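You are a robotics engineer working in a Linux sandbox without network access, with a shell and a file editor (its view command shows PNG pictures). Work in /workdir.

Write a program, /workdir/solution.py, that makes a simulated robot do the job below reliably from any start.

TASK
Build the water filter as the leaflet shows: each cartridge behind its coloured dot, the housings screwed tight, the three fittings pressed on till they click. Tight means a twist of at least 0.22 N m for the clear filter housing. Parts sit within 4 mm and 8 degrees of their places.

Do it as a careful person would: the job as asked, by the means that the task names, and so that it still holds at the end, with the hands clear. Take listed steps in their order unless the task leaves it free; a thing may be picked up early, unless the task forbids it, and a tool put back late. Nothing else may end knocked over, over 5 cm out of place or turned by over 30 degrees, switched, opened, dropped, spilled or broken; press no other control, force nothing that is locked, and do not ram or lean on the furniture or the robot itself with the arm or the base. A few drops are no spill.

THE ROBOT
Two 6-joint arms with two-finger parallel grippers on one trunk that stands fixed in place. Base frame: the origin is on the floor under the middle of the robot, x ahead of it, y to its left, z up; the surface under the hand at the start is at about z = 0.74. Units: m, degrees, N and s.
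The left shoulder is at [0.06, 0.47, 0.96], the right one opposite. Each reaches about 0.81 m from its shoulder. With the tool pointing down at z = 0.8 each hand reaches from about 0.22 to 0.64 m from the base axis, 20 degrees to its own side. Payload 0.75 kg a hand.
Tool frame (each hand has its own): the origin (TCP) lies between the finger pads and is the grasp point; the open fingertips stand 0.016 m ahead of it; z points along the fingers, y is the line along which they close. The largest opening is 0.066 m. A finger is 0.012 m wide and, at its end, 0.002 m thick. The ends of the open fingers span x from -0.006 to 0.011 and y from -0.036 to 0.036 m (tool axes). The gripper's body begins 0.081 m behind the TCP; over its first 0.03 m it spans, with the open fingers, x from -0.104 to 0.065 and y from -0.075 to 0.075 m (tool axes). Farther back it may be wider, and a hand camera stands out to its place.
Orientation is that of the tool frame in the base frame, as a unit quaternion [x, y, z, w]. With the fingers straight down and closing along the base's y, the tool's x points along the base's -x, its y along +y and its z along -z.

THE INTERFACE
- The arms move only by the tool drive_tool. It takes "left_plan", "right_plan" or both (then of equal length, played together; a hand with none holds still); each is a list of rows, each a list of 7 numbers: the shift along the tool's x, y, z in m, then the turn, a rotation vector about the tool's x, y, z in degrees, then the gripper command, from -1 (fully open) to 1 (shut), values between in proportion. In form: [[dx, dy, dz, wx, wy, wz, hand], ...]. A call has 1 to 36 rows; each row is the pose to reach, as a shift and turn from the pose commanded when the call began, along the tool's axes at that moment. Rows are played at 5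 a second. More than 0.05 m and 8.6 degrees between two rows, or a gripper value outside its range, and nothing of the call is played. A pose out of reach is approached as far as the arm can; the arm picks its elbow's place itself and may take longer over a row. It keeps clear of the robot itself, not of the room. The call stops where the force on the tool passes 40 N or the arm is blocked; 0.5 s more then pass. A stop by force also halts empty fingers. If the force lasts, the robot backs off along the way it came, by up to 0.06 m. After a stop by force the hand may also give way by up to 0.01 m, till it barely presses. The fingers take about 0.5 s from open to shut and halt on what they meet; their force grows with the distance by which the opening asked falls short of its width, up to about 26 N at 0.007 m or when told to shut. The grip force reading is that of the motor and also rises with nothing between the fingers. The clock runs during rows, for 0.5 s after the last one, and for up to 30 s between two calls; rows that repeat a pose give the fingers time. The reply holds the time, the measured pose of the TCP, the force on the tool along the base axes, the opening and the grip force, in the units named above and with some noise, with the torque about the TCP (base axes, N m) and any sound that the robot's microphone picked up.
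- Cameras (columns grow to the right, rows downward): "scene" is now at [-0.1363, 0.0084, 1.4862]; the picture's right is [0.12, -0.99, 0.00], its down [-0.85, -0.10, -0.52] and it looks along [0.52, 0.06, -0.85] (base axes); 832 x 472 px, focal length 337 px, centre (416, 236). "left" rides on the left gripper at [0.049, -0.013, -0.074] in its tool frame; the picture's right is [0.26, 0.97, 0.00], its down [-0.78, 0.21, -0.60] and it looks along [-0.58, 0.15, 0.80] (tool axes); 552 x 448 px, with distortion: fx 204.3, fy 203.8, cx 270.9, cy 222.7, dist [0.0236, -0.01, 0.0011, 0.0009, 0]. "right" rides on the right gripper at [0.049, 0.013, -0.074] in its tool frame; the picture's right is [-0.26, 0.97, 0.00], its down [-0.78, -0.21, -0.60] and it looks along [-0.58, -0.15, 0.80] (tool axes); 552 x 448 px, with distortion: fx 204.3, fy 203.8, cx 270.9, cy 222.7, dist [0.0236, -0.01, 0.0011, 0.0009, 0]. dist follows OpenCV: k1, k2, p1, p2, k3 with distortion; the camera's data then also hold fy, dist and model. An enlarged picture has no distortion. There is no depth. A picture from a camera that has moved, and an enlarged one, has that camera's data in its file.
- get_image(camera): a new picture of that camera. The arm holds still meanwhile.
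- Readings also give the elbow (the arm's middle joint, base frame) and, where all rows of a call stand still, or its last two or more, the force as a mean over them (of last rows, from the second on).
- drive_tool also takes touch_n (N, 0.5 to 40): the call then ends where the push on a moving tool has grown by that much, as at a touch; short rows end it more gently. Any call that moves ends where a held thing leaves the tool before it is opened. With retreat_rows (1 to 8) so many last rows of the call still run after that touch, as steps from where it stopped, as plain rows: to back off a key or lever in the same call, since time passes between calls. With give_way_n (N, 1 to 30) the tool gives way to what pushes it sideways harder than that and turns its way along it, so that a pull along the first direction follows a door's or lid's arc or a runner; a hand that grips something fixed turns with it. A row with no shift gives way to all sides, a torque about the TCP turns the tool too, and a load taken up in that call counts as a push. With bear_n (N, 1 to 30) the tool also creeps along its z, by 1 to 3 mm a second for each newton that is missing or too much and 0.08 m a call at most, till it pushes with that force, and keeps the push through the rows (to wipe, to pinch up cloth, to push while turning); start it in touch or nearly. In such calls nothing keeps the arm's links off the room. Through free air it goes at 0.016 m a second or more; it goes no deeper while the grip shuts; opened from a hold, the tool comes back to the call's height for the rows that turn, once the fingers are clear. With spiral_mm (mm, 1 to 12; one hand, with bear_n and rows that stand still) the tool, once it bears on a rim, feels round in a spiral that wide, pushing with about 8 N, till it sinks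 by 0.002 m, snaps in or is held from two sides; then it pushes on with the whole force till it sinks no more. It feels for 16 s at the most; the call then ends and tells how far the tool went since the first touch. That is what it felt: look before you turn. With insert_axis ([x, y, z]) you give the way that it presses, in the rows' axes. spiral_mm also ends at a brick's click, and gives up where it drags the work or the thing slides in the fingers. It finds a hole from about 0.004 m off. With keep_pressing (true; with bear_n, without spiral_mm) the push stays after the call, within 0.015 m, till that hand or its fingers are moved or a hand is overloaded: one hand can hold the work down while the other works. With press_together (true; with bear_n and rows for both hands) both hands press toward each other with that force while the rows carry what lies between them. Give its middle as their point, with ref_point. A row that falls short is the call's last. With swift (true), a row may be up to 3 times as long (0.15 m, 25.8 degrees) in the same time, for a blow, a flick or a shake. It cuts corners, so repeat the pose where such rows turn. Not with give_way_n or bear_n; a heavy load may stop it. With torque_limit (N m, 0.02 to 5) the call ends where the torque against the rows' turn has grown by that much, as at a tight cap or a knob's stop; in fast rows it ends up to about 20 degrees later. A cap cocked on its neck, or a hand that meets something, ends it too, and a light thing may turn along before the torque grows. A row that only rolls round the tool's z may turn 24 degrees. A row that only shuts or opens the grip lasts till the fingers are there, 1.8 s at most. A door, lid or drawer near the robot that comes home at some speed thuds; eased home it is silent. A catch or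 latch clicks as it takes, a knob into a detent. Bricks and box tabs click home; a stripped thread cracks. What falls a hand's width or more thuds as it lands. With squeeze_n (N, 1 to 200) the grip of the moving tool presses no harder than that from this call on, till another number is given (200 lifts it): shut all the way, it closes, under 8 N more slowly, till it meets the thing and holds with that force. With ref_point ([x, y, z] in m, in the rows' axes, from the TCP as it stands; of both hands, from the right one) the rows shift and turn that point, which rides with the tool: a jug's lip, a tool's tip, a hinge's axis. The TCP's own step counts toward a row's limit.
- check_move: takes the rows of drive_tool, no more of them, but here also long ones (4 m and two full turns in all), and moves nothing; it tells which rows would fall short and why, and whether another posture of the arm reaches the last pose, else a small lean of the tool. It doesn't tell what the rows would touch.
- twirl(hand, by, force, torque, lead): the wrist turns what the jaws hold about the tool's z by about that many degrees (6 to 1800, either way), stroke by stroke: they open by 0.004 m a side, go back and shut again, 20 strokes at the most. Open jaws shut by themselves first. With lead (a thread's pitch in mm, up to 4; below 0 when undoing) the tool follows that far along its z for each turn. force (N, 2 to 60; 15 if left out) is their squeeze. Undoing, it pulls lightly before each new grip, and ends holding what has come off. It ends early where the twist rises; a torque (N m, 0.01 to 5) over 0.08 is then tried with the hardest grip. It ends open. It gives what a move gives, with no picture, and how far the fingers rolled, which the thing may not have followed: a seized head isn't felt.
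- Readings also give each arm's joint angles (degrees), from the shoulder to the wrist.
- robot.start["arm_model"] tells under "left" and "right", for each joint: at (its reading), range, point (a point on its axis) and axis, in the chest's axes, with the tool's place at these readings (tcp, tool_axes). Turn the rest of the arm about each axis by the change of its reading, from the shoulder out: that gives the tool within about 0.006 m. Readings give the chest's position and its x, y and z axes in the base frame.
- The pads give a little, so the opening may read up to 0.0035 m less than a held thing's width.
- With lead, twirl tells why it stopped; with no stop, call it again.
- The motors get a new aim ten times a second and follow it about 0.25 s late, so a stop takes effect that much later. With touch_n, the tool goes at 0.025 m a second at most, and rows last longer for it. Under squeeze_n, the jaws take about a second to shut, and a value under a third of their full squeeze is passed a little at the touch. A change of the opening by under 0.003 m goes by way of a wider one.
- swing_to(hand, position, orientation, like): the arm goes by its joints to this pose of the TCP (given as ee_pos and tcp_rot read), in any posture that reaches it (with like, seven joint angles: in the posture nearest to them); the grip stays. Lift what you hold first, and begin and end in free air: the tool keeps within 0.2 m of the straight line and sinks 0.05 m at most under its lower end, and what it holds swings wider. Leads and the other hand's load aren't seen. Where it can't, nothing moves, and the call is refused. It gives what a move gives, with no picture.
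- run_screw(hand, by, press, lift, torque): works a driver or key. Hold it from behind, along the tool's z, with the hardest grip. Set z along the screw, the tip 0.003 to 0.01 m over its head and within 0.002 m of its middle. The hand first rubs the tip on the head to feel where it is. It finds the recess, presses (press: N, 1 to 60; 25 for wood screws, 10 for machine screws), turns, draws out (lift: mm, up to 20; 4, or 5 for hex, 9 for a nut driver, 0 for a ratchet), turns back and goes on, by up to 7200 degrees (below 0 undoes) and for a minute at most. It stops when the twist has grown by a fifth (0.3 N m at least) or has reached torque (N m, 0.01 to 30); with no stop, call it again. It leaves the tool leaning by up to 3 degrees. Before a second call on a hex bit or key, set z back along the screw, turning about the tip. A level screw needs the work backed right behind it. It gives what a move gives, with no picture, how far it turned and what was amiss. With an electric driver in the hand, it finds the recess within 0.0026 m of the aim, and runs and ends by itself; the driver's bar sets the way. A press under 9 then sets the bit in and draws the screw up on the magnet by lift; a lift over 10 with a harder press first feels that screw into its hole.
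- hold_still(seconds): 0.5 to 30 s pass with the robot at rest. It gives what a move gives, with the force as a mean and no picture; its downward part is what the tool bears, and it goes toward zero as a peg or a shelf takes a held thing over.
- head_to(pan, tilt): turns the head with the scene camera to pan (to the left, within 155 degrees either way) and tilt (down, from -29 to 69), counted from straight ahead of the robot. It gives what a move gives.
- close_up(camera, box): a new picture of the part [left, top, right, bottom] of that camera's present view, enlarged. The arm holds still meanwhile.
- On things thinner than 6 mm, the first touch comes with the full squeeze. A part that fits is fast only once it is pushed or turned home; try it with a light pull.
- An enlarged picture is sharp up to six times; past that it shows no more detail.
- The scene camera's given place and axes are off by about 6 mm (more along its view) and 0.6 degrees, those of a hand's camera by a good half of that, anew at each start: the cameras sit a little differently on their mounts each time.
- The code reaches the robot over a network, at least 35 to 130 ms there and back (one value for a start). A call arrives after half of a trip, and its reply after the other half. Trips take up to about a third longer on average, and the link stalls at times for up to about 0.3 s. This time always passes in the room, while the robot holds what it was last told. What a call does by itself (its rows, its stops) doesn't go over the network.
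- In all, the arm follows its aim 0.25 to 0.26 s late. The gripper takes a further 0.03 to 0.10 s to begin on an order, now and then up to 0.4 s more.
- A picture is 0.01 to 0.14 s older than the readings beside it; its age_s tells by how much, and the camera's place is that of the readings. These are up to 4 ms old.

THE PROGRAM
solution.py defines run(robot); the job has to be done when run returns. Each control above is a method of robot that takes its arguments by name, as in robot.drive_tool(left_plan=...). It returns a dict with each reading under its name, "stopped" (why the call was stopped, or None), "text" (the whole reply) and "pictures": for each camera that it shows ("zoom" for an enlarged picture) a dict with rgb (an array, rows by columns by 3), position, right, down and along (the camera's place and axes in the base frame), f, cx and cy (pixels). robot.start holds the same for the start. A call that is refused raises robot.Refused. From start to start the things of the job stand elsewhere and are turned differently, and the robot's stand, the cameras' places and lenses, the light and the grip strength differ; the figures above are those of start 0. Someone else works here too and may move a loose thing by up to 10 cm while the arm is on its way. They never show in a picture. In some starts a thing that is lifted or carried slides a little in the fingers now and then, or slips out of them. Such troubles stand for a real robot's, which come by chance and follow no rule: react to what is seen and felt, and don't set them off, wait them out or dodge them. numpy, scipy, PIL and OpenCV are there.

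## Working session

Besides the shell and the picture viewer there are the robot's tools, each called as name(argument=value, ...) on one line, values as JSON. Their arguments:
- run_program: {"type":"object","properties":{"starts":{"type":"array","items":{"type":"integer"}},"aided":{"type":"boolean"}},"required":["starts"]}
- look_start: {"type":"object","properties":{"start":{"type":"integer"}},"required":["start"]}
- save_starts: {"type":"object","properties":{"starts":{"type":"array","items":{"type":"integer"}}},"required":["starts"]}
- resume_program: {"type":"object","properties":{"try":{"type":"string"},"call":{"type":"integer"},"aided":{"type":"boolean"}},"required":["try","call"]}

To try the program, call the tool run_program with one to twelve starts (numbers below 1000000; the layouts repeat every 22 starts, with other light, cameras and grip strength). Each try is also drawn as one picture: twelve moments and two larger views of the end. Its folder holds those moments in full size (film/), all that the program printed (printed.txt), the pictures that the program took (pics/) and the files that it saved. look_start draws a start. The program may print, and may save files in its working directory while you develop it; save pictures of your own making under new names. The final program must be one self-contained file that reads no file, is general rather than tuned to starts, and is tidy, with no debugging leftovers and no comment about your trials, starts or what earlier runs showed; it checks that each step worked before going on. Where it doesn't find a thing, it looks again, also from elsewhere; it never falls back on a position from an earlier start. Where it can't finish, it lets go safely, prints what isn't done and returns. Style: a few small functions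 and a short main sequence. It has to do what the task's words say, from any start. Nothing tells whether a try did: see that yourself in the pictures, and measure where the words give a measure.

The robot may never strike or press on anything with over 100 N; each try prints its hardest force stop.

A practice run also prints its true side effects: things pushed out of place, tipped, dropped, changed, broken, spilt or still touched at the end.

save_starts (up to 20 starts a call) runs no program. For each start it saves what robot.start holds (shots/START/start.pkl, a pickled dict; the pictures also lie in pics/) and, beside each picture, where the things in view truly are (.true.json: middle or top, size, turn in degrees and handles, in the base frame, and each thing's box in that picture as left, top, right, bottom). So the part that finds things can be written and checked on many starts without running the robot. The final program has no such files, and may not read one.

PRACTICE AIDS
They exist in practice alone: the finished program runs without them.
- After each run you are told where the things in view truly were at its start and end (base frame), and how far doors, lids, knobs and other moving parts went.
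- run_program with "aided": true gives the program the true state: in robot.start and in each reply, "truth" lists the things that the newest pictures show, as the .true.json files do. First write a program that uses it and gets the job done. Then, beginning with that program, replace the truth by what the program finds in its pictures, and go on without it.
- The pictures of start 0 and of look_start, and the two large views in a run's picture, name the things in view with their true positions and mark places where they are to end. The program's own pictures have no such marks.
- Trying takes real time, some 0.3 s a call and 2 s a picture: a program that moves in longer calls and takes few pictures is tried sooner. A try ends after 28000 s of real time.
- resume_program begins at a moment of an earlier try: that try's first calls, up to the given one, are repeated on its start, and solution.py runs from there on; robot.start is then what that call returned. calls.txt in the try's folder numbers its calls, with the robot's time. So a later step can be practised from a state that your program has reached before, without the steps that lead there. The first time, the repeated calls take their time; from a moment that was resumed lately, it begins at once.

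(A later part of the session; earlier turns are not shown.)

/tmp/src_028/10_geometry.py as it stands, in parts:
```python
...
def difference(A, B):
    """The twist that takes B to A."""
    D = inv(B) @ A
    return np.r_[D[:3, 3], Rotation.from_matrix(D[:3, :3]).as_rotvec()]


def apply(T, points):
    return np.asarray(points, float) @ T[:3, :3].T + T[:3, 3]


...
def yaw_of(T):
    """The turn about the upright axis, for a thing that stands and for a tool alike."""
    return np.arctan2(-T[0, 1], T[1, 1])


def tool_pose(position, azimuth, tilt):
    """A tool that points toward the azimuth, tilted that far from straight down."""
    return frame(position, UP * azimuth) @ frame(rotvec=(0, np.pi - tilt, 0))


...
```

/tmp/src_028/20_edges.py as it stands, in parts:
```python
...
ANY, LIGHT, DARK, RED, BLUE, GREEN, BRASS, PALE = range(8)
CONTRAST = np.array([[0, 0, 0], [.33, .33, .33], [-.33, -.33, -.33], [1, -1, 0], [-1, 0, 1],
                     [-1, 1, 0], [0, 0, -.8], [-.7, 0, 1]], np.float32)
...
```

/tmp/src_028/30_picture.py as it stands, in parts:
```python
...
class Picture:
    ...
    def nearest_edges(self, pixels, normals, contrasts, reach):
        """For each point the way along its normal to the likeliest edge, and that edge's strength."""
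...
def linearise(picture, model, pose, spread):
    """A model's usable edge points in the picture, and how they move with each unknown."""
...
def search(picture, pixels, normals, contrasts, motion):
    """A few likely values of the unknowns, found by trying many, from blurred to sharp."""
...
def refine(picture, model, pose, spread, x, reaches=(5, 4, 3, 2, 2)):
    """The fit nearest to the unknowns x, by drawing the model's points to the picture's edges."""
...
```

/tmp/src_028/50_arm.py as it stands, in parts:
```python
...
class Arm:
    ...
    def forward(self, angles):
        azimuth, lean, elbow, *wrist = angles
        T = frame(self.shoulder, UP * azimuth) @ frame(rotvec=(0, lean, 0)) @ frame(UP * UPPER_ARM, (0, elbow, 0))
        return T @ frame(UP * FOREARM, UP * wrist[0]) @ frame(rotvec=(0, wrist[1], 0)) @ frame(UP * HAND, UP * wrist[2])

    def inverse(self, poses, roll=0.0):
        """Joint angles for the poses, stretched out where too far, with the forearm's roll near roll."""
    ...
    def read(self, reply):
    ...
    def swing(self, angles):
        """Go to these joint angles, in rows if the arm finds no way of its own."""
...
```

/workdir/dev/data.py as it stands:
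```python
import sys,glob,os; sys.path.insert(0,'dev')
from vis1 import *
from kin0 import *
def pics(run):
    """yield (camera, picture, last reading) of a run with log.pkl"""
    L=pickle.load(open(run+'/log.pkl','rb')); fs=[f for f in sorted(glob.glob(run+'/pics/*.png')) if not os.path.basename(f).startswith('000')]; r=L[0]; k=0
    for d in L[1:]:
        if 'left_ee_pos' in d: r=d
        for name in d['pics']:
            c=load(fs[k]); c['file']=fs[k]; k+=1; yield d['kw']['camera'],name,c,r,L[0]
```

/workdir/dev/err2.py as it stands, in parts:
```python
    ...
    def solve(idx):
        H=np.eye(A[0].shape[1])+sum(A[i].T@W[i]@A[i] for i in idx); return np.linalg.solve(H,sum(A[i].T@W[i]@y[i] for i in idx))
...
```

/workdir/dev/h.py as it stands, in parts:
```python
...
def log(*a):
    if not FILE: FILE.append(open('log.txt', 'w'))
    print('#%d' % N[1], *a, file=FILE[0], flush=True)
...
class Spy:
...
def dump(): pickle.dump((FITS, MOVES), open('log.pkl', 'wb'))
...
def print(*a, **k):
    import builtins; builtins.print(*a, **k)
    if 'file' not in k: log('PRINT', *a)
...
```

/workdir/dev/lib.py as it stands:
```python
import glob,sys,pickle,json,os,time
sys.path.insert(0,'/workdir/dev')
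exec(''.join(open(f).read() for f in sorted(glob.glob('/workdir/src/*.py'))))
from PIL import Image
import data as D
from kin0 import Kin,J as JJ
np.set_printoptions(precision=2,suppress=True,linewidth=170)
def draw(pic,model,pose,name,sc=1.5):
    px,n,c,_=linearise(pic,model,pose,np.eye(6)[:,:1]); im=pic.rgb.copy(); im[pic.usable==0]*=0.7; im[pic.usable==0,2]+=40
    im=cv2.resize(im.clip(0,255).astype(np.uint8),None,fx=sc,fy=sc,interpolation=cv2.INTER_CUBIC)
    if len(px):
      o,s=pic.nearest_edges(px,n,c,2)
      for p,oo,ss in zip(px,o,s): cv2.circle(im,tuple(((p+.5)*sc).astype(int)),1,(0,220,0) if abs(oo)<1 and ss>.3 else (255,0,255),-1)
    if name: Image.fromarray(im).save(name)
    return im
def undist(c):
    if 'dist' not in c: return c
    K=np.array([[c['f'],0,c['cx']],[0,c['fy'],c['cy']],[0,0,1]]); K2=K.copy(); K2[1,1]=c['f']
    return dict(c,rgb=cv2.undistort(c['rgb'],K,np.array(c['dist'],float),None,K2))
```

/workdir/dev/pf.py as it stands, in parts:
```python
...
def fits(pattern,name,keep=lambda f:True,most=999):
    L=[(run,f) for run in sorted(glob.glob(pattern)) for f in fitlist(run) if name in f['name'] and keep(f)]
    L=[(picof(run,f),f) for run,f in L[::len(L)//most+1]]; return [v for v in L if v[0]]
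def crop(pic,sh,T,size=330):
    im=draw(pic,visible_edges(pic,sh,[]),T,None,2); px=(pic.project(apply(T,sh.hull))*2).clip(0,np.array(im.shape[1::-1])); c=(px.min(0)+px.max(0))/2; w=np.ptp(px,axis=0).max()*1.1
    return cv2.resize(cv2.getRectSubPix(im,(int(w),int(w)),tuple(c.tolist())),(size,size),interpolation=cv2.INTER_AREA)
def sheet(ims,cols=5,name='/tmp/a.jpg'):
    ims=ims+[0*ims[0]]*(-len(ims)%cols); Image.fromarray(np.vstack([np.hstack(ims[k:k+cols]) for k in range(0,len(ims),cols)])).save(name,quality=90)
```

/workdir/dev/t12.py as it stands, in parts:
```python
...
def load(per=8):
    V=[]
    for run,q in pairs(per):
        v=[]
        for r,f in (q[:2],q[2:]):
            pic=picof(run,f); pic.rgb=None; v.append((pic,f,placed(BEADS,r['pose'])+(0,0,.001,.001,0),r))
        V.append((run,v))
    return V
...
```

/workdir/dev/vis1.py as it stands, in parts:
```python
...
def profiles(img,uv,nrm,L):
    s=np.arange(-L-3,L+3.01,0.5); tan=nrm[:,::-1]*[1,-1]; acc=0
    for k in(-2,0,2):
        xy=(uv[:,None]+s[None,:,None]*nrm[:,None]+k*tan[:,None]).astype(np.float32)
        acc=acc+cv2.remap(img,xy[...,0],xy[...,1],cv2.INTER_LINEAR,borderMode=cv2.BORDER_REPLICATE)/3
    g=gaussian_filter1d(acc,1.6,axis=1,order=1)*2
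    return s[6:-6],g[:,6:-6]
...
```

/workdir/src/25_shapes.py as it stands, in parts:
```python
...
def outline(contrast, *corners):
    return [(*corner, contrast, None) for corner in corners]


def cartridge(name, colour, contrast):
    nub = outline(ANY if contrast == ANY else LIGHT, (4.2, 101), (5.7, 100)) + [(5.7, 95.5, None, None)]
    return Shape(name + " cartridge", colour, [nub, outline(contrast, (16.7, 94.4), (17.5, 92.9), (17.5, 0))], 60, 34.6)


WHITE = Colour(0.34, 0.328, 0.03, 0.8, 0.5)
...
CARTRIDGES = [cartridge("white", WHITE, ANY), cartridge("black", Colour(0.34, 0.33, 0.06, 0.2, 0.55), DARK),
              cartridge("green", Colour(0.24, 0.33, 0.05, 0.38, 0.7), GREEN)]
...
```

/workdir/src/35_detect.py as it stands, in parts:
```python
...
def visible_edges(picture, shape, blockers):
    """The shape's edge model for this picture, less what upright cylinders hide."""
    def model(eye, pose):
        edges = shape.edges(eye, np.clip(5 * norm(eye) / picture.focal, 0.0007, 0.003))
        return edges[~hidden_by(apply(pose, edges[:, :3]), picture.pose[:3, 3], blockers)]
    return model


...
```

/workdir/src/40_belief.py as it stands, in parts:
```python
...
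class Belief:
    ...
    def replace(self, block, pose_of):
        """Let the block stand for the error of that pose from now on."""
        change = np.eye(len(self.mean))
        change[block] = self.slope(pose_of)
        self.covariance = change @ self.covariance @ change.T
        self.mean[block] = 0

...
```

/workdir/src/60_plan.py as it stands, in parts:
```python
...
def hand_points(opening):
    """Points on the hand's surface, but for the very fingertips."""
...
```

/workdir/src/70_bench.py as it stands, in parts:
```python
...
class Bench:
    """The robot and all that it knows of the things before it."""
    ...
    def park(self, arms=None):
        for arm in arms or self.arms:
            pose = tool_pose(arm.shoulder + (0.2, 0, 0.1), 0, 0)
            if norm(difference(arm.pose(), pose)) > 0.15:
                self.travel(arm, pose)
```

```bash
cd /workdir; cat dev/pf.py; cat mk.sh; for n in "green cartridge" "black cartridge" "white cartridge" "housing" "elbow" "spout" "knob" "end piece" "ring" "base"; do echo -n "$n: "; grep -hE "fit[0-9]+ (left|right) $n " runs/027_start*/log.txt runs/029_start*/log.txt | grep -oE "q[0-9.]+" | tr -d q | python3 -c "
import sys,numpy as np
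v=np.array([float(x) for x in sys.stdin]); print(len(v), np.percentile(v,[0,1,3,10,30,50,90]).round(2))"; done
```

```text
exec(open('dev/sv.py').read())
INDEX={}
def picfile(run,f):
    if run not in INDEX:
        P=[(int(os.path.basename(j).split('_')[0]),j[:-5]+'.png',json.load(open(j))) for j in glob.glob(run+'/pics/*_zoom.json')]; D={}
        for n,p,d in P: D.setdefault(round(d['f']),[]).append((n,p,d))
        same=lambda f:[(n,p) for k in (-1,0,1) for n,p,d in D.get(round(f['f'])+k,[]) if abs(d['f']-f['f'])<.06 and abs(d['cx']-f['c'][0])<.06 and abs(d['cy']-f['c'][1])<.06 and norm(np.array(d['position'])-f['cam'][:3,3])<.06]
        U=np.array([(g['call'],same(g)[0][0]-g['call']) for g in fitlist(run) if len(same(g))==1]); INDEX[run]=same,U
    same,U=INDEX[run]; want=f['call']+U[np.abs(U[:,0]-f['call']-.4).argmin(),1]
    c=[(abs(n-want),p) for n,p in same(f)]
    return min(c)[1] if c else None
def picof(run,f):
    p=picfile(run,f)
    if p is None: return None
    pic=Picture(loadpic(p),f['cam']); pic.usable=np.unpackbits(f['usable'])[:pic.usable.size].reshape(pic.usable.shape); return pic
def fitlist(run): return pickle.load(open(run+'/log.pkl','rb'))[0]
def fits(pattern,name,keep=lambda f:True,most=999):
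    L=[(run,f) for run in sorted(glob.glob(pattern)) for f in fitlist(run) if name in f['name'] and keep(f)]
    L=[(picof(run,f),f) for run,f in L[::len(L)//most+1]]; return [v for v in L if v[0]]
def crop(pic,sh,T,size=330):
    im=draw(pic,visible_edges(pic,sh,[]),T,None,2); px=(pic.project(apply(T,sh.hull))*2).clip(0,np.array(im.shape[1::-1])); c=(px.min(0)+px.max(0))/2; w=np.ptp(px,axis=0).max()*1.1
    return cv2.resize(cv2.getRectSubPix(im,(int(w),int(w)),tuple(c.tolist())),(size,size),interpolation=cv2.INTER_AREA)
def sheet(ims,cols=5,name='/tmp/a.jpg'):
    ims=ims+[0*ims[0]]*(-len(ims)%cols); Image.fromarray(np.vstack([np.hstack(ims[k:k+cols]) for k in range(0,len(ims),cols)])).save(name,quality=90)
#!/bin/sh
cat src/*.py dev/h.py "$@" > solution.py && python3 -m py_compile solution.py
green cartridge: 158 [0.17 0.22 0.26 0.31 0.38 0.44 0.51]
black cartridge: 106 [0.33 0.34 0.38 0.42 0.49 0.55 0.68]
white cartridge: 134 [0.11 0.15 0.18 0.33 0.37 0.42 0.5 ]
housing: 799 [0.02 0.03 0.05 0.26 0.37 0.42 0.57]
elbow: 117 [0.12 0.18 0.2  0.34 0.38 0.42 0.53]
spout: 123 [0.15 0.16 0.17 0.28 0.31 0.34 0.4 ]
knob: 48 [0.4  0.4  0.43 0.48 0.51 0.55 0.64]
end piece: 270 [0.   0.02 0.42 0.49 0.57 0.62 0.73]
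ring: 358 [0.03 0.41 0.45 0.51 0.58 0.63 0.69]
base: 822 [0.   0.   0.   0.32 0.41 0.47 0.58]
```

```bash
cd /workdir; cat > dev/t18.py <<'E'
exec(open('dev/pf.py').read())
L=fits('runs/02[79]_start*','green cartridge',lambda f:f['camera']!='scene' and f['q']<0.3 and f['name']=='green cartridge')
ims=[]
for pic,f in L[:10]:
    sh=CARTRIDGES[2]; m=visible_edges(pic,sh,[])
    px,n,c,_=linearise(pic,m,f['pose'],np.eye(6)[:,:1]); o,s=pic.nearest_edges(px,n,c,2)
    print(f['n'],'q%.2f'%f['q'],'f%d'%f['f'],'dist %.0f'%(1000*norm(apply(f['pose'],(0,0,.05))-f['cam'][:3,3])),'strength',np.percentile(s,[10,50,90]).round(2),'offset',np.percentile(o,[10,30,50,70,90]).round(1))
    ims.append(crop(pic,sh,f['pose']))
sheet(ims)
E
python3 dev/t18.py
```

```text
116 q0.25 f806 dist 143 strength [0.   0.44 0.77] offset [-1.1 -0.   0.   0.5  1.7]
127 q0.27 f677 dist 142 strength [0.   0.66 0.74] offset [-0.7  0.   0.2  1.   1.7]
74 q0.29 f449 dist 131 strength [0.39 0.61 0.7 ] offset [-1.4 -0.8 -0.2  0.1  0.3]
78 q0.29 f343 dist 111 strength [0.59 0.68 0.75] offset [-1.  -0.4 -0.1  0.3  0.8]
135 q0.30 f754 dist 139 strength [0.   0.73 0.84] offset [-1.3 -0.2  0.   0.3  1. ]
138 q0.30 f720 dist 144 strength [0.09 0.74 0.85] offset [-1.5 -0.4  0.   0.3  1.2]
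155 q0.29 f796 dist 150 strength [0.   0.64 0.76] offset [-1.2 -0.   0.   0.5  1.7]
175 q0.29 f785 dist 153 strength [0.   0.68 0.77] offset [-1.3 -0.2  0.1  0.7  1.3]
54 q0.28 f368 dist 111 strength [0.27 0.62 0.67] offset [-1.  -0.3 -0.   0.2  1. ]
55 q0.28 f368 dist 111 strength [0.3  0.62 0.67] offset [-1.  -0.3  0.   0.4  1.1]
```

View /tmp/a.jpg

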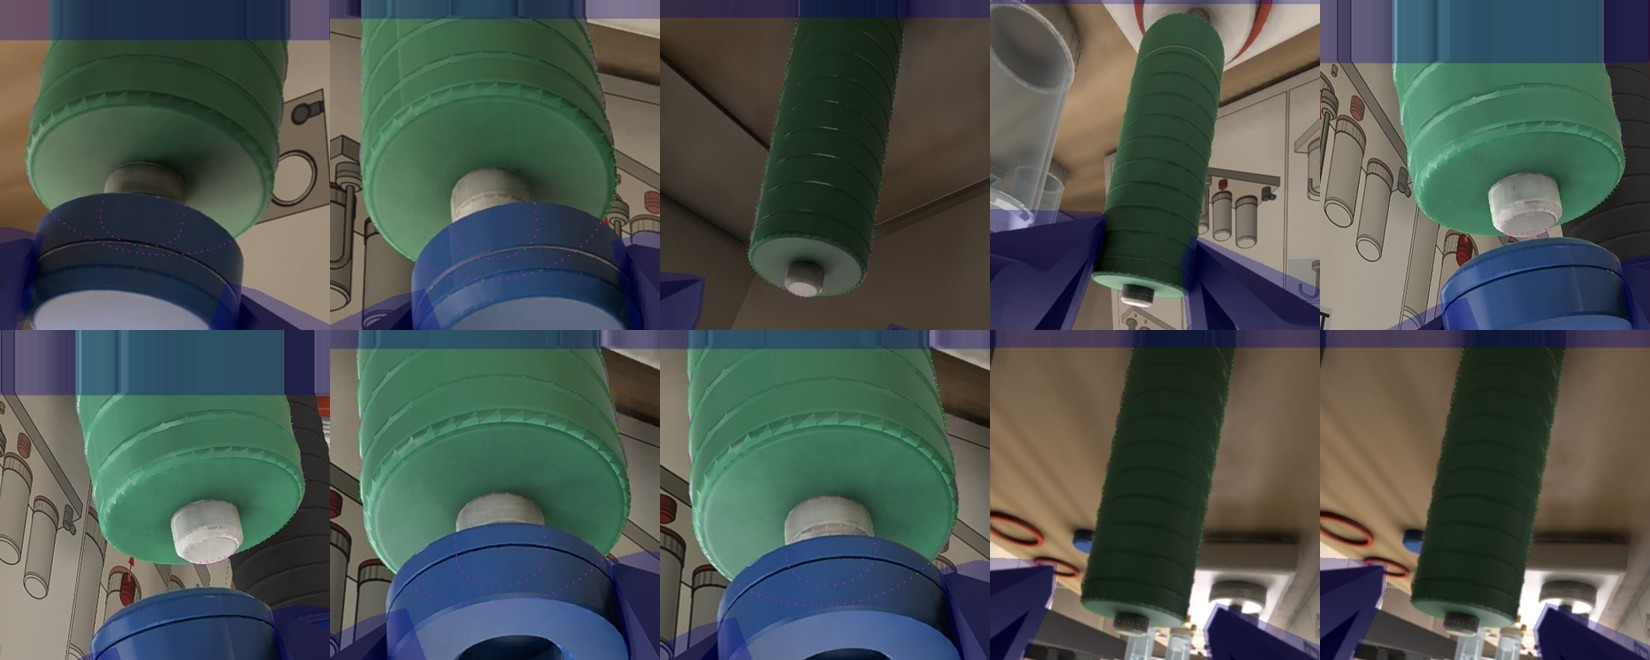

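```bash
cd /workdir; cat > dev/t18.py <<'E'
exec(open('dev/pf.py').read())
import sys
for k,name in ((2,'green cartridge'),(1,'black cartridge'),(0,'white cartridge')):
  L=fits('runs/02[79]_start*',name,lambda f:f['camera']!='scene' and f['name']==name and f['hand'] is not None and norm(apply(f['pose'],(0,0,.07))-f['hand'][:3,3])<0.035,most=50)
  out=[]
  for contrast in (ANY,GREEN,DARK):
   for r in (17.2,17.5,17.8):
    sh=cartridge('x',WHITE,contrast); sh.profiles[1]=outline(contrast,(r-0.8, 94.4), (r, 92.9), (r, 0))
    q=[refine(pic,visible_edges(pic,sh,[]),f['prior'],f['spread'],np.linalg.solve(f['spread'],difference(f['pose'],f['prior']))).quality for pic,f in L]
    print(name,len(L),contrast,r,np.percentile(q,[0,5,20,50]).round(2))
E
python3 dev/t18.py
```

```text
green cartridge 32 0 17.2 [0.31 0.33 0.37 0.41]
green cartridge 32 0 17.5 [0.35 0.36 0.42 0.47]
green cartridge 32 0 17.8 [0.32 0.35 0.39 0.47]
green cartridge 32 5 17.2 [0.26 0.27 0.32 0.38]
green cartridge 32 5 17.5 [0.17 0.25 0.31 0.42]
green cartridge 32 5 17.8 [0.18 0.23 0.28 0.4 ]
green cartridge 32 2 17.2 [0.16 0.18 0.27 0.32]
green cartridge 32 2 17.5 [0.15 0.19 0.27 0.34]
green cartridge 32 2 17.8 [0.13 0.14 0.23 0.31]
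black cartridge 44 0 17.2 [0.37 0.39 0.43 0.53]
black cartridge 44 0 17.5 [0.39 0.48 0.54 0.59]
black cartridge 44 0 17.8 [0.35 0.4  0.47 0.52]
black cartridge 44 5 17.2 [0.04 0.07 0.11 0.17]
black cartridge 44 5 17.5 [0.03 0.06 0.09 0.14]
black cartridge 44 5 17.8 [0.04 0.05 0.09 0.13]
black cartridge 44 2 17.2 [0.36 0.37 0.42 0.52]
black cartridge 44 2 17.5 [0.33 0.42 0.52 0.57]
black cartridge 44 2 17.8 [0.22 0.36 0.44 0.5 ]
white cartridge 32 0 17.2 [0.12 0.2  0.31 0.38]
white cartridge 32 0 17.5 [0.11 0.19 0.36 0.43]
white cartridge 32 0 17.8 [0.11 0.16 0.36 0.4 ]
white cartridge 32 5 17.2 [0.03 0.04 0.06 0.11]
white cartridge 32 5 17.5 [0.03 0.04 0.07 0.14]
white cartridge 32 5 17.8 [0.03 0.04 0.07 0.14]
white cartridge 32 2 17.2 [0.04 0.06 0.09 0.16]
white cartridge 32 2 17.5 [0.05 0.06 0.08 0.14]
white cartridge 32 2 17.8 [0.04 0.05 0.08 0.13]
```

```bash
cd /workdir; cat > dev/t18.py <<'E'
exec(open('dev/pf.py').read())
name='green cartridge'
L=fits('runs/02[79]_start*',name,lambda f:f['camera']!='scene' and f['name']==name,most=170)
for v in ([-1,1,0],[-1,.7,0],[-1,.5,0],[-.8,.3,0],[-.7,0,0],None):
    if v: CONTRAST[GREEN]=v
    sh=cartridge('x',WHITE,GREEN if v else ANY)
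    F=[refine(pic,visible_edges(pic,sh,[]),f['prior'],f['spread'],np.linalg.solve(f['spread'],difference(f['pose'],f['prior']))) for pic,f in L]
    print(len(L),v,np.percentile([a.quality for a in F],[0,2,5,20,50]).round(2),'chi',np.percentile([norm(a.unknowns) for a in F],[50,90,100]).round(2))
E
python3 dev/t18.py; cat dev/t6.py; cat dev/e7.py | head -4
```

```text
158 [-1, 1, 0] [0.16 0.18 0.23 0.31 0.43] chi [0.82 1.51 2.89]
158 [-1, 0.7, 0] [0.17 0.21 0.22 0.32 0.43] chi [0.8  1.58 3.  ]
158 [-1, 0.5, 0] [0.17 0.21 0.22 0.3  0.41] chi [0.78 1.61 2.97]
158 [-0.8, 0.3, 0] [0.16 0.19 0.21 0.28 0.38] chi [0.78 1.55 2.52]
158 [-0.7, 0, 0] [0.16 0.17 0.18 0.25 0.35] chi [0.76 1.52 2.35]
158 None [0.21 0.25 0.28 0.38 0.43] chi [0.81 1.66 2.59]
# offline survey test on scene data
exec(open('dev/sv.py').read())
import sys
class Cam:
    arm=None
    def __init__(s,P,C,white): s.P=[Picture(p,C,white) for p in P]; s.n=0; s.white=white
    def picture(s,points):
        s.n+=1
        if np.ptp(points[:,1])>.3: return s.P[1]
        def inside(p): px=p.project(points); return min((px.min(0)).min(), (np.array(p.rgb.shape[1::-1])-px.max(0)).min())
        best=max(s.P[2:],key=inside); return best if inside(best)>-10 else s.P[1]
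class R: pass
J=[]; _judge=judge
def judge(p,sh,spot,bl): r=_judge(p,sh,spot,bl); J.append((sh,*r[:2])); return r
good={};bad={}
for run in RUNS:
    P,C,parts=scene(run); B=[T for s,T in parts if s is BASE][0]; pic=Picture(P[1],C); J.clear()
    R.start=pickle.load(open('shots/0/start.pkl','rb')); b=Bench(R); b.base.put(B,deviations(1,1)); b.origin=B
    cam=Cam(P,C,pic.colour_at(apply(B,BASE.skin))); t=time.time(); survey(b,cam); t=time.time()-t
    err=lambda sh,T: min([(norm((T-U)[:3,3])*1000,abs(np.degrees(wrapped(yaw_of(T)-yaw_of(U))))*bool(sh.tubes)) for s,U in parts if s is sh] or [(999,0)])
    for sh in EASIEST_FIRST:
        good.setdefault(sh.name,[]).extend(max([q for s,q,T in J if s is sh and norm((T-U)[:3,3])<.006]+[0]) for s,U in parts if s is sh)
        bad.setdefault(sh.name,[]).append(max([q for s,q,T in J if s is sh and err(sh,T)[0]>8]+[0]))
    finds=[(p.shape,p.pose()) for p in b.known()[1:]]
    print(run[-2:],'%.1fs'%t,cam.n,len(finds),[(sh.name,*np.round(err(sh,T)).tolist()) for sh,T in finds if err(sh,T)[0]>4 or err(sh,T)[1]>8],'missing',[p.shape.name for p in b.parts if p.anchor is None])
print([p.focal for p in cam.P])
for n in good: print('%16s'%n,np.sort(good[n])[:5],'med %.2f'%np.median(good[n]),'false',np.sort(bad[n])[::-1][:4])
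def run(robot):
    b = Bench(robot); from_truth(b, robot.start['truth'], True)
    for a in b.arms: b.park(a)
    a = b.arms[1]; first = True
```

```bash
cd /workdir; cat > dev/e14.py <<'E'

import re
def run(robot):
    b = Bench(Spy(robot)); b.park(); a = b.arms[1]; data = []
    for y, az, tilt in [(-0.2, az, t) for az in (0, 40, 80) for t in (0, 25, 45, 60)] + [(0, az, t) for az in (60, 100, 140) for t in (0, 25, 45)] + \
                       [(-0.2, az, t) for az in (150, 180, 210, 250) for t in (-15, -35, -55)] + [(0, az, t) for az in (220, 250, 280, 310) for t in (-35, -55)] + [(-0.33, az, t) for az in (-40, 0) for t in (0, 35, 55)]:
        try: a.swing(a.inverse([tool_pose((0.43, y, 0.97), radians(az), radians(tilt))])[0].clip(*a.limits))
        except Setback as e: log('no swing', y, az, tilt); continue
        out = []
        for z in (0.755, 0.81):
            xs = np.arange(0.42, 0.21, -0.006)
            P = [tool_pose((x, y, z), radians(az), radians(tilt)) for x in xs]
            rows = [[*t[:3].tolist(), *np.degrees(t[3:]).tolist(), -1] for t in (difference(p, a.command) for p in P)]
            try: r = robot.check_move(right_plan=rows)
            except robot.Refused as e: log('refused', e); continue
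            data.append((y, az, tilt, z, xs, r['text']))
            log(y, az, tilt, z, r['text'][:260].replace('\n', ' '))
    pickle.dump(data, open('body.pkl', 'wb'))
E
./mk.sh dev/e14.py
```

```text
(no output)
```

```bash
cd /workdir; (python3 dev/t6.py > /tmp/t6_a.txt 2>&1 &) ; sed 's/^import sys/import sys\nCARTRIDGES[2].profiles[1]=outline(ANY,(16.7, 94.4), (17.5, 92.9), (17.5, 0))/' dev/t6.py > /tmp/t6b.py; (python3 /tmp/t6b.py > /tmp/t6_b.txt 2>&1 &); echo started
```

```text
started
```

run_program(starts=[0], aided=true)

```text
start 0: the program ran to its end; ended at 97 s after 147 calls; force stops 0; side effects: none; picture: runs/030_start0/film.png
truly, at the start (base frame, m): water filter base middle [0.507, 0.076, 0.767], turned -89.0 degrees; orange sealing ring middle [0.347, 0.317, 0.743], turned 85.0 degrees; white cartridge middle [0.546, 0.245, 0.79], turned 0.0 degrees; blue end piece middle [0.315, 0.142, 0.746], turned 149.0 degrees; orange sealing ring middle [0.302, 0.236, 0.743], turned 93.0 degrees; black cartridge middle [0.42, 0.304, 0.79], turned 93.0 degrees; blue end piece middle [0.285, -0.016, 0.746], turned 125.0 degrees; orange sealing ring middle [0.311, 0.068, 0.743], turned 18.0 degrees; green cartridge middle [0.539, 0.34, 0.79], turned 69.0 degrees; blue end piece middle [0.388, 0.069, 0.746], turned 65.0 degrees; clear filter housing middle [0.529, -0.134, 0.802], turned -172.0 degrees; clear filter housing middle [0.504, -0.244, 0.802], turned 126.0 degrees; clear filter housing middle [0.369, -0.066, 0.802], turned 66.0 degrees; grey inlet elbow middle [0.382, 0.153, 0.755], turned 144.0 degrees; red flow knob middle [0.386, -0.186, 0.75], turned -17.0 degrees; swan neck spout middle [0.3, -0.173, 0.81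], turned -85.0 degrees
truly, at the end (base frame, m): water filter base middle [0.507, 0.076, 0.767], turned -89.0 degrees; orange sealing ring middle [0.347, 0.317, 0.743], turned 85.0 degrees; white cartridge middle [0.546, 0.245, 0.79], turned 0.0 degrees; blue end piece middle [0.315, 0.142, 0.746], turned 149.0 degrees; orange sealing ring middle [0.302, 0.236, 0.743], turned 93.0 degrees; black cartridge middle [0.42, 0.304, 0.79], turned 93.0 degrees; blue end piece middle [0.285, -0.016, 0.746], turned 125.0 degrees; orange sealing ring middle [0.311, 0.068, 0.743], turned 18.0 degrees; green cartridge middle [0.539, 0.34, 0.79], turned 69.0 degrees; blue end piece middle [0.388, 0.069, 0.746], turned 65.0 degrees; clear filter housing middle [0.529, -0.134, 0.802], turned -172.0 degrees; clear filter housing middle [0.504, -0.244, 0.802], turned 126.0 degrees; clear filter housing middle [0.369, -0.066, 0.802], turned 66.0 degrees; grey inlet elbow middle [0.382, 0.153, 0.755], turned 144.0 degrees; red flow knob middle [0.386, -0.186, 0.75], turned -17.0 degrees; swan neck spout middle [0.3, -0.173, 0.81], turned -85.0 degrees
```

```bash
cd /workdir; head -8 runs/030_start0/log.txt | cut -c1-330; grep -c . runs/030_start0/log.txt; python3 - <<'E'
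import pickle,re
D=pickle.load(open('/workdir/runs/030_start0/body.pkl','rb'))
print(D[0][5])
for y,az,t,z,xs,text in D:
    m=re.search(r'rows? (\d+)',text)
    print((y,az,t,z), m and round(xs[int(m.group(1))-1],3), 'B' if 'body' in text else re.sub(r'\s+',' ',text)[60:140] if m else '', end='; ' if z<0.8 else '\n')
E
cat /tmp/t6_a.txt /tmp/t6_b.txt
```

```text
#7 -0.2 0 0 0.755 right hand would fall short: row 32, 33, 34, 35 (row 32: the arm would meet the robot's body; short by 0.006 m and 0.0 degrees; no clear posture reaches the last pose from here; it does with the tool turned by [0.0, 15.0, 0.0] degrees about the base axes)
#7 -0.2 0 0 0.81 every row is in reach
#8 -0.2 0 25 0.755 right hand would fall short: row 27, 28, 29, 30, 31, 32, 33, 34, 35 (row 27: the arm would meet the robot's body; short by 0.008 m and 0.0 degrees; no clear posture reaches the last pose from here)
#8 -0.2 0 25 0.81 every row is in reach
#9 -0.2 0 45 0.755 right hand would fall short: row 20, 21, 22, 23, 24, 25, 26, 27, 28, 29, 30, 31, 32, 33, 34, 35 (row 20: the arm would meet the robot's body; short by 0.007 m and 0.0 degrees; no clear posture reaches the last pose from here)
#9 -0.2 0 45 0.81 right hand would fall short: row 25, 26, 27, 28, 29, 30, 31, 32, 33, 34, 35 (row 25: the arm would meet the robot's body; short by 0.007 m and 0.0 degrees; no clear posture reaches the last pose from here; it does with the tool turned by [-15.0, 21.0, -15.0] d
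#10 -0.2 0 60 0.755 right hand would fall short: row 11, 12, 13, 14, 15, 16, 17, 18, 19, 20, 21, 22, 23, 24, 25, 26, 27, 28, 29, 30, 31, 32, 33, 34, 35 (row 11: the arm would meet the robot's body; short by 0.004 m and 0.0 degrees; no clear posture reaches the last pose from here
#10 -0.2 0 60 0.81 right hand would fall short: row 24, 25, 26, 27, 28, 29, 30, 31, 32, 33, 34, 35 (row 24: the arm would meet the robot's body; short by 0.003 m and 0.0 degrees; no clear posture reaches the last pose from here)
94
right hand would fall short: row 32, 33, 34, 35 (row 32: the arm would meet the robot's body; short by 0.006 m and 0.0 degrees; no clear posture reaches the last pose from here; it does with the tool turned by [0.0, 15.0, 0.0] degrees about the base axes)
(-0.2, 0, 0, 0.755) 0.234 B; (-0.2, 0, 0, 0.81) None 
(-0.2, 0, 25, 0.755) 0.264 B; (-0.2, 0, 25, 0.81) None 
(-0.2, 0, 45, 0.755) 0.306 B; (-0.2, 0, 45, 0.81) 0.276 B
(-0.2, 0, 60, 0.755) 0.36 B; (-0.2, 0, 60, 0.81) 0.282 B
(-0.2, 40, 0, 0.755) 0.234 B; (-0.2, 40, 0, 0.81) 0.216 B
(-0.2, 40, 25, 0.755) 0.264 B; (-0.2, 40, 25, 0.81) 0.234 B
(-0.2, 40, 45, 0.755) 0.402  14, 15, 16, 17, 18, 19, 20, 21, 22, 23, 24, 25, 26, 27, 28, 29, 30, 31, 32, 33,; (-0.2, 40, 45, 0.81) 0.396 5, 16, 17, 18, 19, 20, 21, 22, 23, 24, 25, 26, 27, 28, 29, 30, 31, 32, 33, 34, 3
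(-0.2, 40, 60, 0.755) 0.312 B; (-0.2, 40, 60, 0.81) 0.276 B
(-0.2, 80, 0, 0.755) 0.246 B; (-0.2, 80, 0, 0.81) 0.228 B
(-0.2, 80, 25, 0.755) 0.252 B; (-0.2, 80, 25, 0.81) 0.234 B
(-0.2, 80, 45, 0.755) 0.258 B; (-0.2, 80, 45, 0.81) 0.24 B
(-0.2, 80, 60, 0.755) 0.318  25, 26, 27, 28, 29, 30, 31, 32, 33, 34, 35 (row 18: joint 6 at its end (1 is at; (-0.2, 80, 60, 0.81) 0.258 B
(0, 60, 0, 0.755) 0.246 B; (0, 60, 0, 0.81) 0.228 B
(0, 60, 25, 0.755) 0.264 B; (0, 60, 25, 0.81) 0.24 B
(0, 60, 45, 0.755) 0.318  25, 26, 27, 28, 29, 30, 31, 32, 33, 34, 35 (row 18: joint 4, 6 at its end (1 is; (0, 60, 45, 0.81) 0.318  25, 26, 27, 28, 29, 30, 31, 32, 33, 34, 35 (row 18: joint 4, 6 at its end (1 is
(0, 100, 0, 0.755) 0.246 B; (0, 100, 0, 0.81) 0.228 B
(0, 100, 25, 0.755) 0.246 B; (0, 100, 25, 0.81) 0.222 B
(0, 100, 45, 0.755) 0.24 B; (0, 100, 45, 0.81) 0.222 B
(0, 140, 0, 0.755) 0.234 B; (0, 140, 0, 0.81) 0.216 B
(0, 140, 25, 0.755) None ; (0, 140, 25, 0.81) None 
(0, 140, 45, 0.755) 0.42 at its end (1 is at the shoulder); short by 0.054 m and 2.0 degrees; another pos; (0, 140, 45, 0.81) 0.42 d (1 is at the shoulder); short by 0.011 m and 1.0 degrees; another posture of t
(-0.2, 150, -15, 0.755) 0.3 B; (-0.2, 150, -15, 0.81) 0.222 B
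(-0.2, 150, -35, 0.755) 0.318 B; (-0.2, 150, -35, 0.81) 0.312 B
(-0.2, 150, -55, 0.755) 0.324 B; (-0.2, 150, -55, 0.81) 0.324 B
(-0.2, 180, -15, 0.755) 0.312 B; (-0.2, 180, -15, 0.81) None 
(-0.2, 180, -35, 0.755) 0.33 B; (-0.2, 180, -35, 0.81) 0.324 B
(-0.2, 180, -55, 0.755) 0.336 B; (-0.2, 180, -55, 0.81) 0.336 B
(-0.2, 210, -15, 0.755) 0.3 B; (-0.2, 210, -15, 0.81) 0.222 B
(-0.2, 210, -35, 0.755) 0.318 B; (-0.2, 210, -35, 0.81) 0.312 B
(-0.2, 210, -55, 0.755) 0.378 5, 16, 17, 18, 19, 20, 21, 22, 23, 24, 25, 26, 27, 28, 29, 30, 31, 32, 33, 34, 3; (-0.2, 210, -55, 0.81) 0.324 B
(-0.2, 250, -15, 0.755) 0.258 B; (-0.2, 250, -15, 0.81) 0.234 B
(-0.2, 250, -35, 0.755) 0.27 B; (-0.2, 250, -35, 0.81) 0.246 B
(-0.2, 250, -55, 0.755) 0.276 B; (-0.2, 250, -55, 0.81) 0.252 B
(0, 220, -35, 0.755) 0.306 B; (0, 220, -35, 0.81) 0.3 B
(0, 220, -55, 0.755) 0.306 B; (0, 220, -55, 0.81) 0.312 B
(0, 250, -35, 0.755) 0.27 B; (0, 250, -35, 0.81) 0.246 B
(0, 250, -55, 0.755) 0.276 B; (0, 250, -55, 0.81) 0.252 B
(0, 280, -35, 0.755) 0.24 B; (0, 280, -35, 0.81) 0.222 B
(0, 280, -55, 0.755) 0.234 B; (0, 280, -55, 0.81) 0.222 B
(0, 310, -35, 0.755) 0.216 B; (0, 310, -35, 0.81) None 
(0, 310, -55, 0.755) 0.42  end (1 is at the shoulder); short by 0.021 m and 0.0 degrees; another posture o; (0, 310, -55, 0.81) None 
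(-0.33, -40, 0, 0.755) 0.234 B; (-0.33, -40, 0, 0.81) 0.216 B
(-0.33, -40, 35, 0.755) 0.276 B; (-0.33, -40, 35, 0.81) 0.246 B
(-0.33, -40, 55, 0.755) 0.312 B; (-0.33, -40, 55, 0.81) 0.264 B
(-0.33, 0, 0, 0.755) 0.234 B; (-0.33, 0, 0, 0.81) None 
(-0.33, 0, 35, 0.755) 0.276 B; (-0.33, 0, 35, 0.81) 0.258 B
(-0.33, 0, 55, 0.755) 0.42 10, 11, 12, 13, 14, 15, 16, 17, 18, 19, 20, 21, 22, 23, 24, 25, 26, 27, 28, 29, ; (-0.33, 0, 55, 0.81) 0.312  26, 27, 28, 29, 30, 31, 32, 33, 34, 35 (row 19: joint 6 at its end (1 is at the
22 14.2s 16 15 [] missing []
23 25.6s 21 14 [] missing ['spout']
24 14.5s 16 15 [('end piece', 6.0, 0.0)] missing []
25 12.9s 15 14 [] missing ['end piece']
26 10.5s 16 15 [] missing []
27 12.6s 14 13 [] missing ['ring', 'end piece']
28 8.9s 16 15 [] missing []
29 10.2s 16 15 [] missing []
30 11.8s 16 15 [] missing []
31 12.8s 16 15 [] missing []
32 10.0s 16 15 [] missing []
39 14.9s 15 14 [] missing ['end piece']
[1662.9, 874.6, 1422.5, 1674.5, 1422.5, 1662.9, 1422.5, 1662.9]
 green cartridge [0.48 0.52 0.53 0.55 0.59] med 0.63 false [0.38 0.37 0.36 0.35]
 black cartridge [0.59 0.6  0.61 0.61 0.64] med 0.65 false [0.35 0.35 0.34 0.33]
       end piece [0.   0.33 0.34 0.37 0.43] med 0.51 false [0.21 0.2  0.2  0.18]
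            knob [0.35 0.37 0.4  0.4  0.4 ] med 0.42 false [0.32 0.29 0.29 0.26]
         housing [0.31 0.33 0.33 0.38 0.39] med 0.52 false [0.39 0.37 0.36 0.34]
 white cartridge [0.42 0.49 0.51 0.52 0.56] med 0.58 false [0.47 0.44 0.43 0.39]
            ring [0.   0.55 0.56 0.63 0.66] med 0.70 false [0 0 0 0]
           elbow [0.32 0.33 0.33 0.35 0.39] med 0.41 false [0.25 0.24 0.22 0.21]
           spout [0.31 0.36 0.36 0.37 0.37] med 0.40 false [0.3  0.26 0.26 0.25]
22 14.6s 16 15 [] missing []
23 26.2s 21 14 [] missing ['spout']
24 13.8s 16 15 [('end piece', 6.0, 0.0)] missing []
25 10.2s 15 14 [] missing ['end piece']
26 10.7s 16 15 [] missing []
27 11.6s 14 13 [] missing ['ring', 'end piece']
28 9.3s 16 15 [] missing []
29 9.5s 16 15 [] missing []
30 11.2s 16 15 [] missing []
31 10.6s 16 15 [] missing []
32 9.6s 16 15 [] missing []
39 12.6s 15 14 [] missing ['end piece']
[1662.9, 874.6, 1422.5, 1674.5, 1422.5, 1662.9, 1422.5, 1662.9]
 green cartridge [0.4  0.44 0.47 0.48 0.48] med 0.51 false [0.42 0.42 0.41 0.39]
 black cartridge [0.59 0.6  0.61 0.61 0.64] med 0.65 false [0.35 0.35 0.34 0.33]
       end piece [0.   0.33 0.34 0.37 0.43] med 0.51 false [0.21 0.2  0.2  0.18]
            knob [0.35 0.37 0.4  0.4  0.4 ] med 0.42 false [0.32 0.29 0.29 0.26]
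         housing [0.31 0.33 0.33 0.38 0.39] med 0.52 false [0.39 0.37 0.36 0.34]
 white cartridge [0.42 0.49 0.51 0.52 0.56] med 0.58 false [0.47 0.44 0.43 0.39]
            ring [0.   0.55 0.56 0.63 0.66] med 0.70 false [0 0 0 0]
           elbow [0.32 0.33 0.33 0.35 0.39] med 0.41 false [0.25 0.24 0.22 0.21]
           spout [0.31 0.36 0.36 0.37 0.37] med 0.40 false [0.3  0.26 0.26 0.25]
```

```bash
cd /workdir; cat > dev/t19.py <<'E'
exec(open('dev/lib.py').read())
import pickle,re
class R: start=pickle.load(open('shots/0/start.pkl','rb'))
b=Bench(R); a=b.arms[1]
T=a.forward(radians([50,59,77,62,60,-130])); print(T.round(3), np.degrees(yaw_of(T)), np.degrees(np.arccos(-T[2,2])))
P=apply(T,hand_points(.05)); print([P[P[:,2]<h,0].min().round(3) for h in (.78,.8,.82,.85,.88,.9)])
D=pickle.load(open('runs/030_start0/body.pkl','rb')); H=[];F=[]
for y,az,t,z,xs,text in D:
    m=re.search(r'rows? (\d+)',text)
    if m and 'body' in text: H.append((az,t,z,apply(tool_pose((xs[int(m.group(1))-1],y,z),radians(az),radians(t)),hand_points(.066))))
    elif not m: F.append((az,t,z,apply(tool_pose((xs[-1],y,z),radians(az),radians(t)),hand_points(.066))))
res=[]
for z0 in np.arange(.70,.90,.01):
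  for k in (0,.2,.4,.7,1,1.5):
   for x0 in np.arange(.12,.24,.005):
    f=lambda P:np.maximum(P[:,0]-x0,(P[:,2]-z0+k*(P[:,0]-x0))/np.hypot(1,k)).min()
    g=np.array([f(h[3]) for h in H]); res.append((np.percentile(g,100)-np.mean(g),z0,k,x0,g.max(),g.min()))
for r in sorted(res)[:8]: print(np.round(r,3))
_,z0,k,x0,_,_=sorted(res)[0]; f=lambda P:np.maximum(P[:,0]-x0,(P[:,2]-z0+k*(P[:,0]-x0))/np.hypot(1,k)).min()
print([(h[0],h[1],round(1000*f(h[3]))) for h in H]); print([(h[0],h[1],round(1000*f(h[3]))) for h in F])
E
python3 dev/t19.py; grep -h -B6 "lower x" runs/027_start*/log.txt | grep "lower x" | head -20
```

```text
[[ 0.5  -0.67 -0.55  0.25]
 [-0.41 -0.74  0.53 -0.  ]
 [-0.77 -0.04 -0.64  0.77]
 [ 0.    0.    0.    1.  ]] 137.91109910957627 50.051399443402985
[np.float64(0.225), np.float64(0.225), np.float64(0.225), np.float64(0.225), np.float64(0.225), np.float64(0.225)]
[0.01 0.78 0.   0.13 0.06 0.03]
[0.01 0.79 0.   0.14 0.04 0.02]
[ 0.01  0.86  0.    0.21 -0.03 -0.05]
[ 0.01  0.87  0.    0.22 -0.04 -0.06]
[0.01 0.77 0.   0.12 0.07 0.04]
[0.01 0.8  0.   0.15 0.04 0.01]
[ 0.01  0.81  0.    0.16  0.03 -0.  ]
[ 0.01  0.82  0.    0.17  0.01 -0.01]
[(0, 0, 45), (0, 25, 38), (0, 45, 54), (0, 45, 44), (0, 60, 39), (0, 60, 33), (40, 0, 39), (40, 0, 47), (40, 25, 35), (40, 25, 51), (40, 60, 29), (40, 60, 34), (80, 0, 40), (80, 0, 48), (80, 25, 37), (80, 25, 48), (80, 45, 36), (80, 45, 45), (80, 60, 40), (60, 0, 41), (60, 0, 48), (60, 25, 36), (60, 25, 51), (100, 0, 39), (100, 0, 48), (100, 25, 44), (100, 25, 44), (100, 45, 42), (100, 45, 39), (140, 0, 36), (140, 0, 48), (150, -15, 48), (150, -15, 50), (150, -35, 40), (150, -35, 55), (150, -55, 41), (150, -55, 41), (180, -15, 55), (180, -35, 43), (180, -35, 55), (180, -55, 43), (180, -55, 44), (210, -15, 48), (210, -15,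 50), (210, -35, 40), (210, -35, 55), (210, -55, 41), (250, -15, 42), (250, -15, 48), (250, -35, 41), (250, -35, 47), (250, -55, 38), (250, -55, 40), (220, -35, 40), (220, -35, 53), (220, -55, 36), (220, -55, 42), (250, -35, 41), (250, -35, 47), (250, -55, 38), (250, -55, 40), (280, -35, 40), (280, -35, 44), (280, -55, 38), (280, -55, 36), (310, -35, 39), (-40, 0, 39), (-40, 0, 47), (-40, 35, 34), (-40, 35, 50), (-40, 55, 42), (-40, 55, 31), (0, 0, 45), (0, 35, 35), (0, 35, 50)]
[(0, 0, 68), (0, 25, 57), (140, 25, 39), (140, 25, 52), (180, -15, 60), (310, -35, 46), (310, -55, 49), (0, 0, 68)]
#93   lower x12 [ 0.9 -0.6  0.9] [ 41.  63.  47.  -2.  57. -11.]
#90   lower x11 [0.8 0.2 0. ] [44. 68. 37. -0. 62.  3.]
#134   lower x12 [-0.  -0.9 -0.1] [-45.  72.  28.   3.  69.  -5.]
#244   lower x12 [1.  0.1 4.7] [-45.  56.  43.   4.  60.  -5.]
#175   lower x9 [ 0.2 -0.6 -0.3] [-46.  72.  31.  -8.  49.   3.]
#94   lower x12 [ 1.5 -0.2  0.7] [44. 65. 43. -2. 52.  4.]
#139   lower x12 [-0. -1. -0.] [49. 70. 40. -1. 35. -3.]
#209   lower x9 [-0.5  0.5 -0.2] [ 37.  61.  51.   3.  59. -24.]
#249   lower x9 [0.3 0.9 2.3] [-48.  61.  39.  -3.  44.   5.]
#213   lower x12 [ 0.3 -0.9  1.3] [38. 67. 38. -3. 74. 89.]
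#942   lower x9 [0.4 1.1 0.4] [ 56.  59.  48. -39.  71.  97.]
#87   lower x10 [-0.6  0.4 -0.4] [31. 67. 40.  1. 53.  1.]
#90   lower x12 [ 1.4  1.2 -1.4] [-40.  72.  33.  -8.  44.  13.]
#529   lower x9 [-0.6  0.7 -1.2] [ 26.  58.  48.  49.  55. -76.]
#1143   lower x10 [ 1.2 -0.3  0.9] [-41.  55.  77. -54.  31.  88.]
#128   lower x10 [ 0.1 -0.6  1.6] [-42.  70.  32.   1.  70.  -0.]
#279   lower x9 [-1.1  0.3  2.2] [-52.  68.  30.   2.  37.   0.]
#186   lower x11 [ 0.6 -0.6  0.9] [43. 66. 42. -4. 53.  5.]
#86   lower x9 [-0.3  0.4 -0.2] [ 36.  66.  43.  14.  42. -18.]
```

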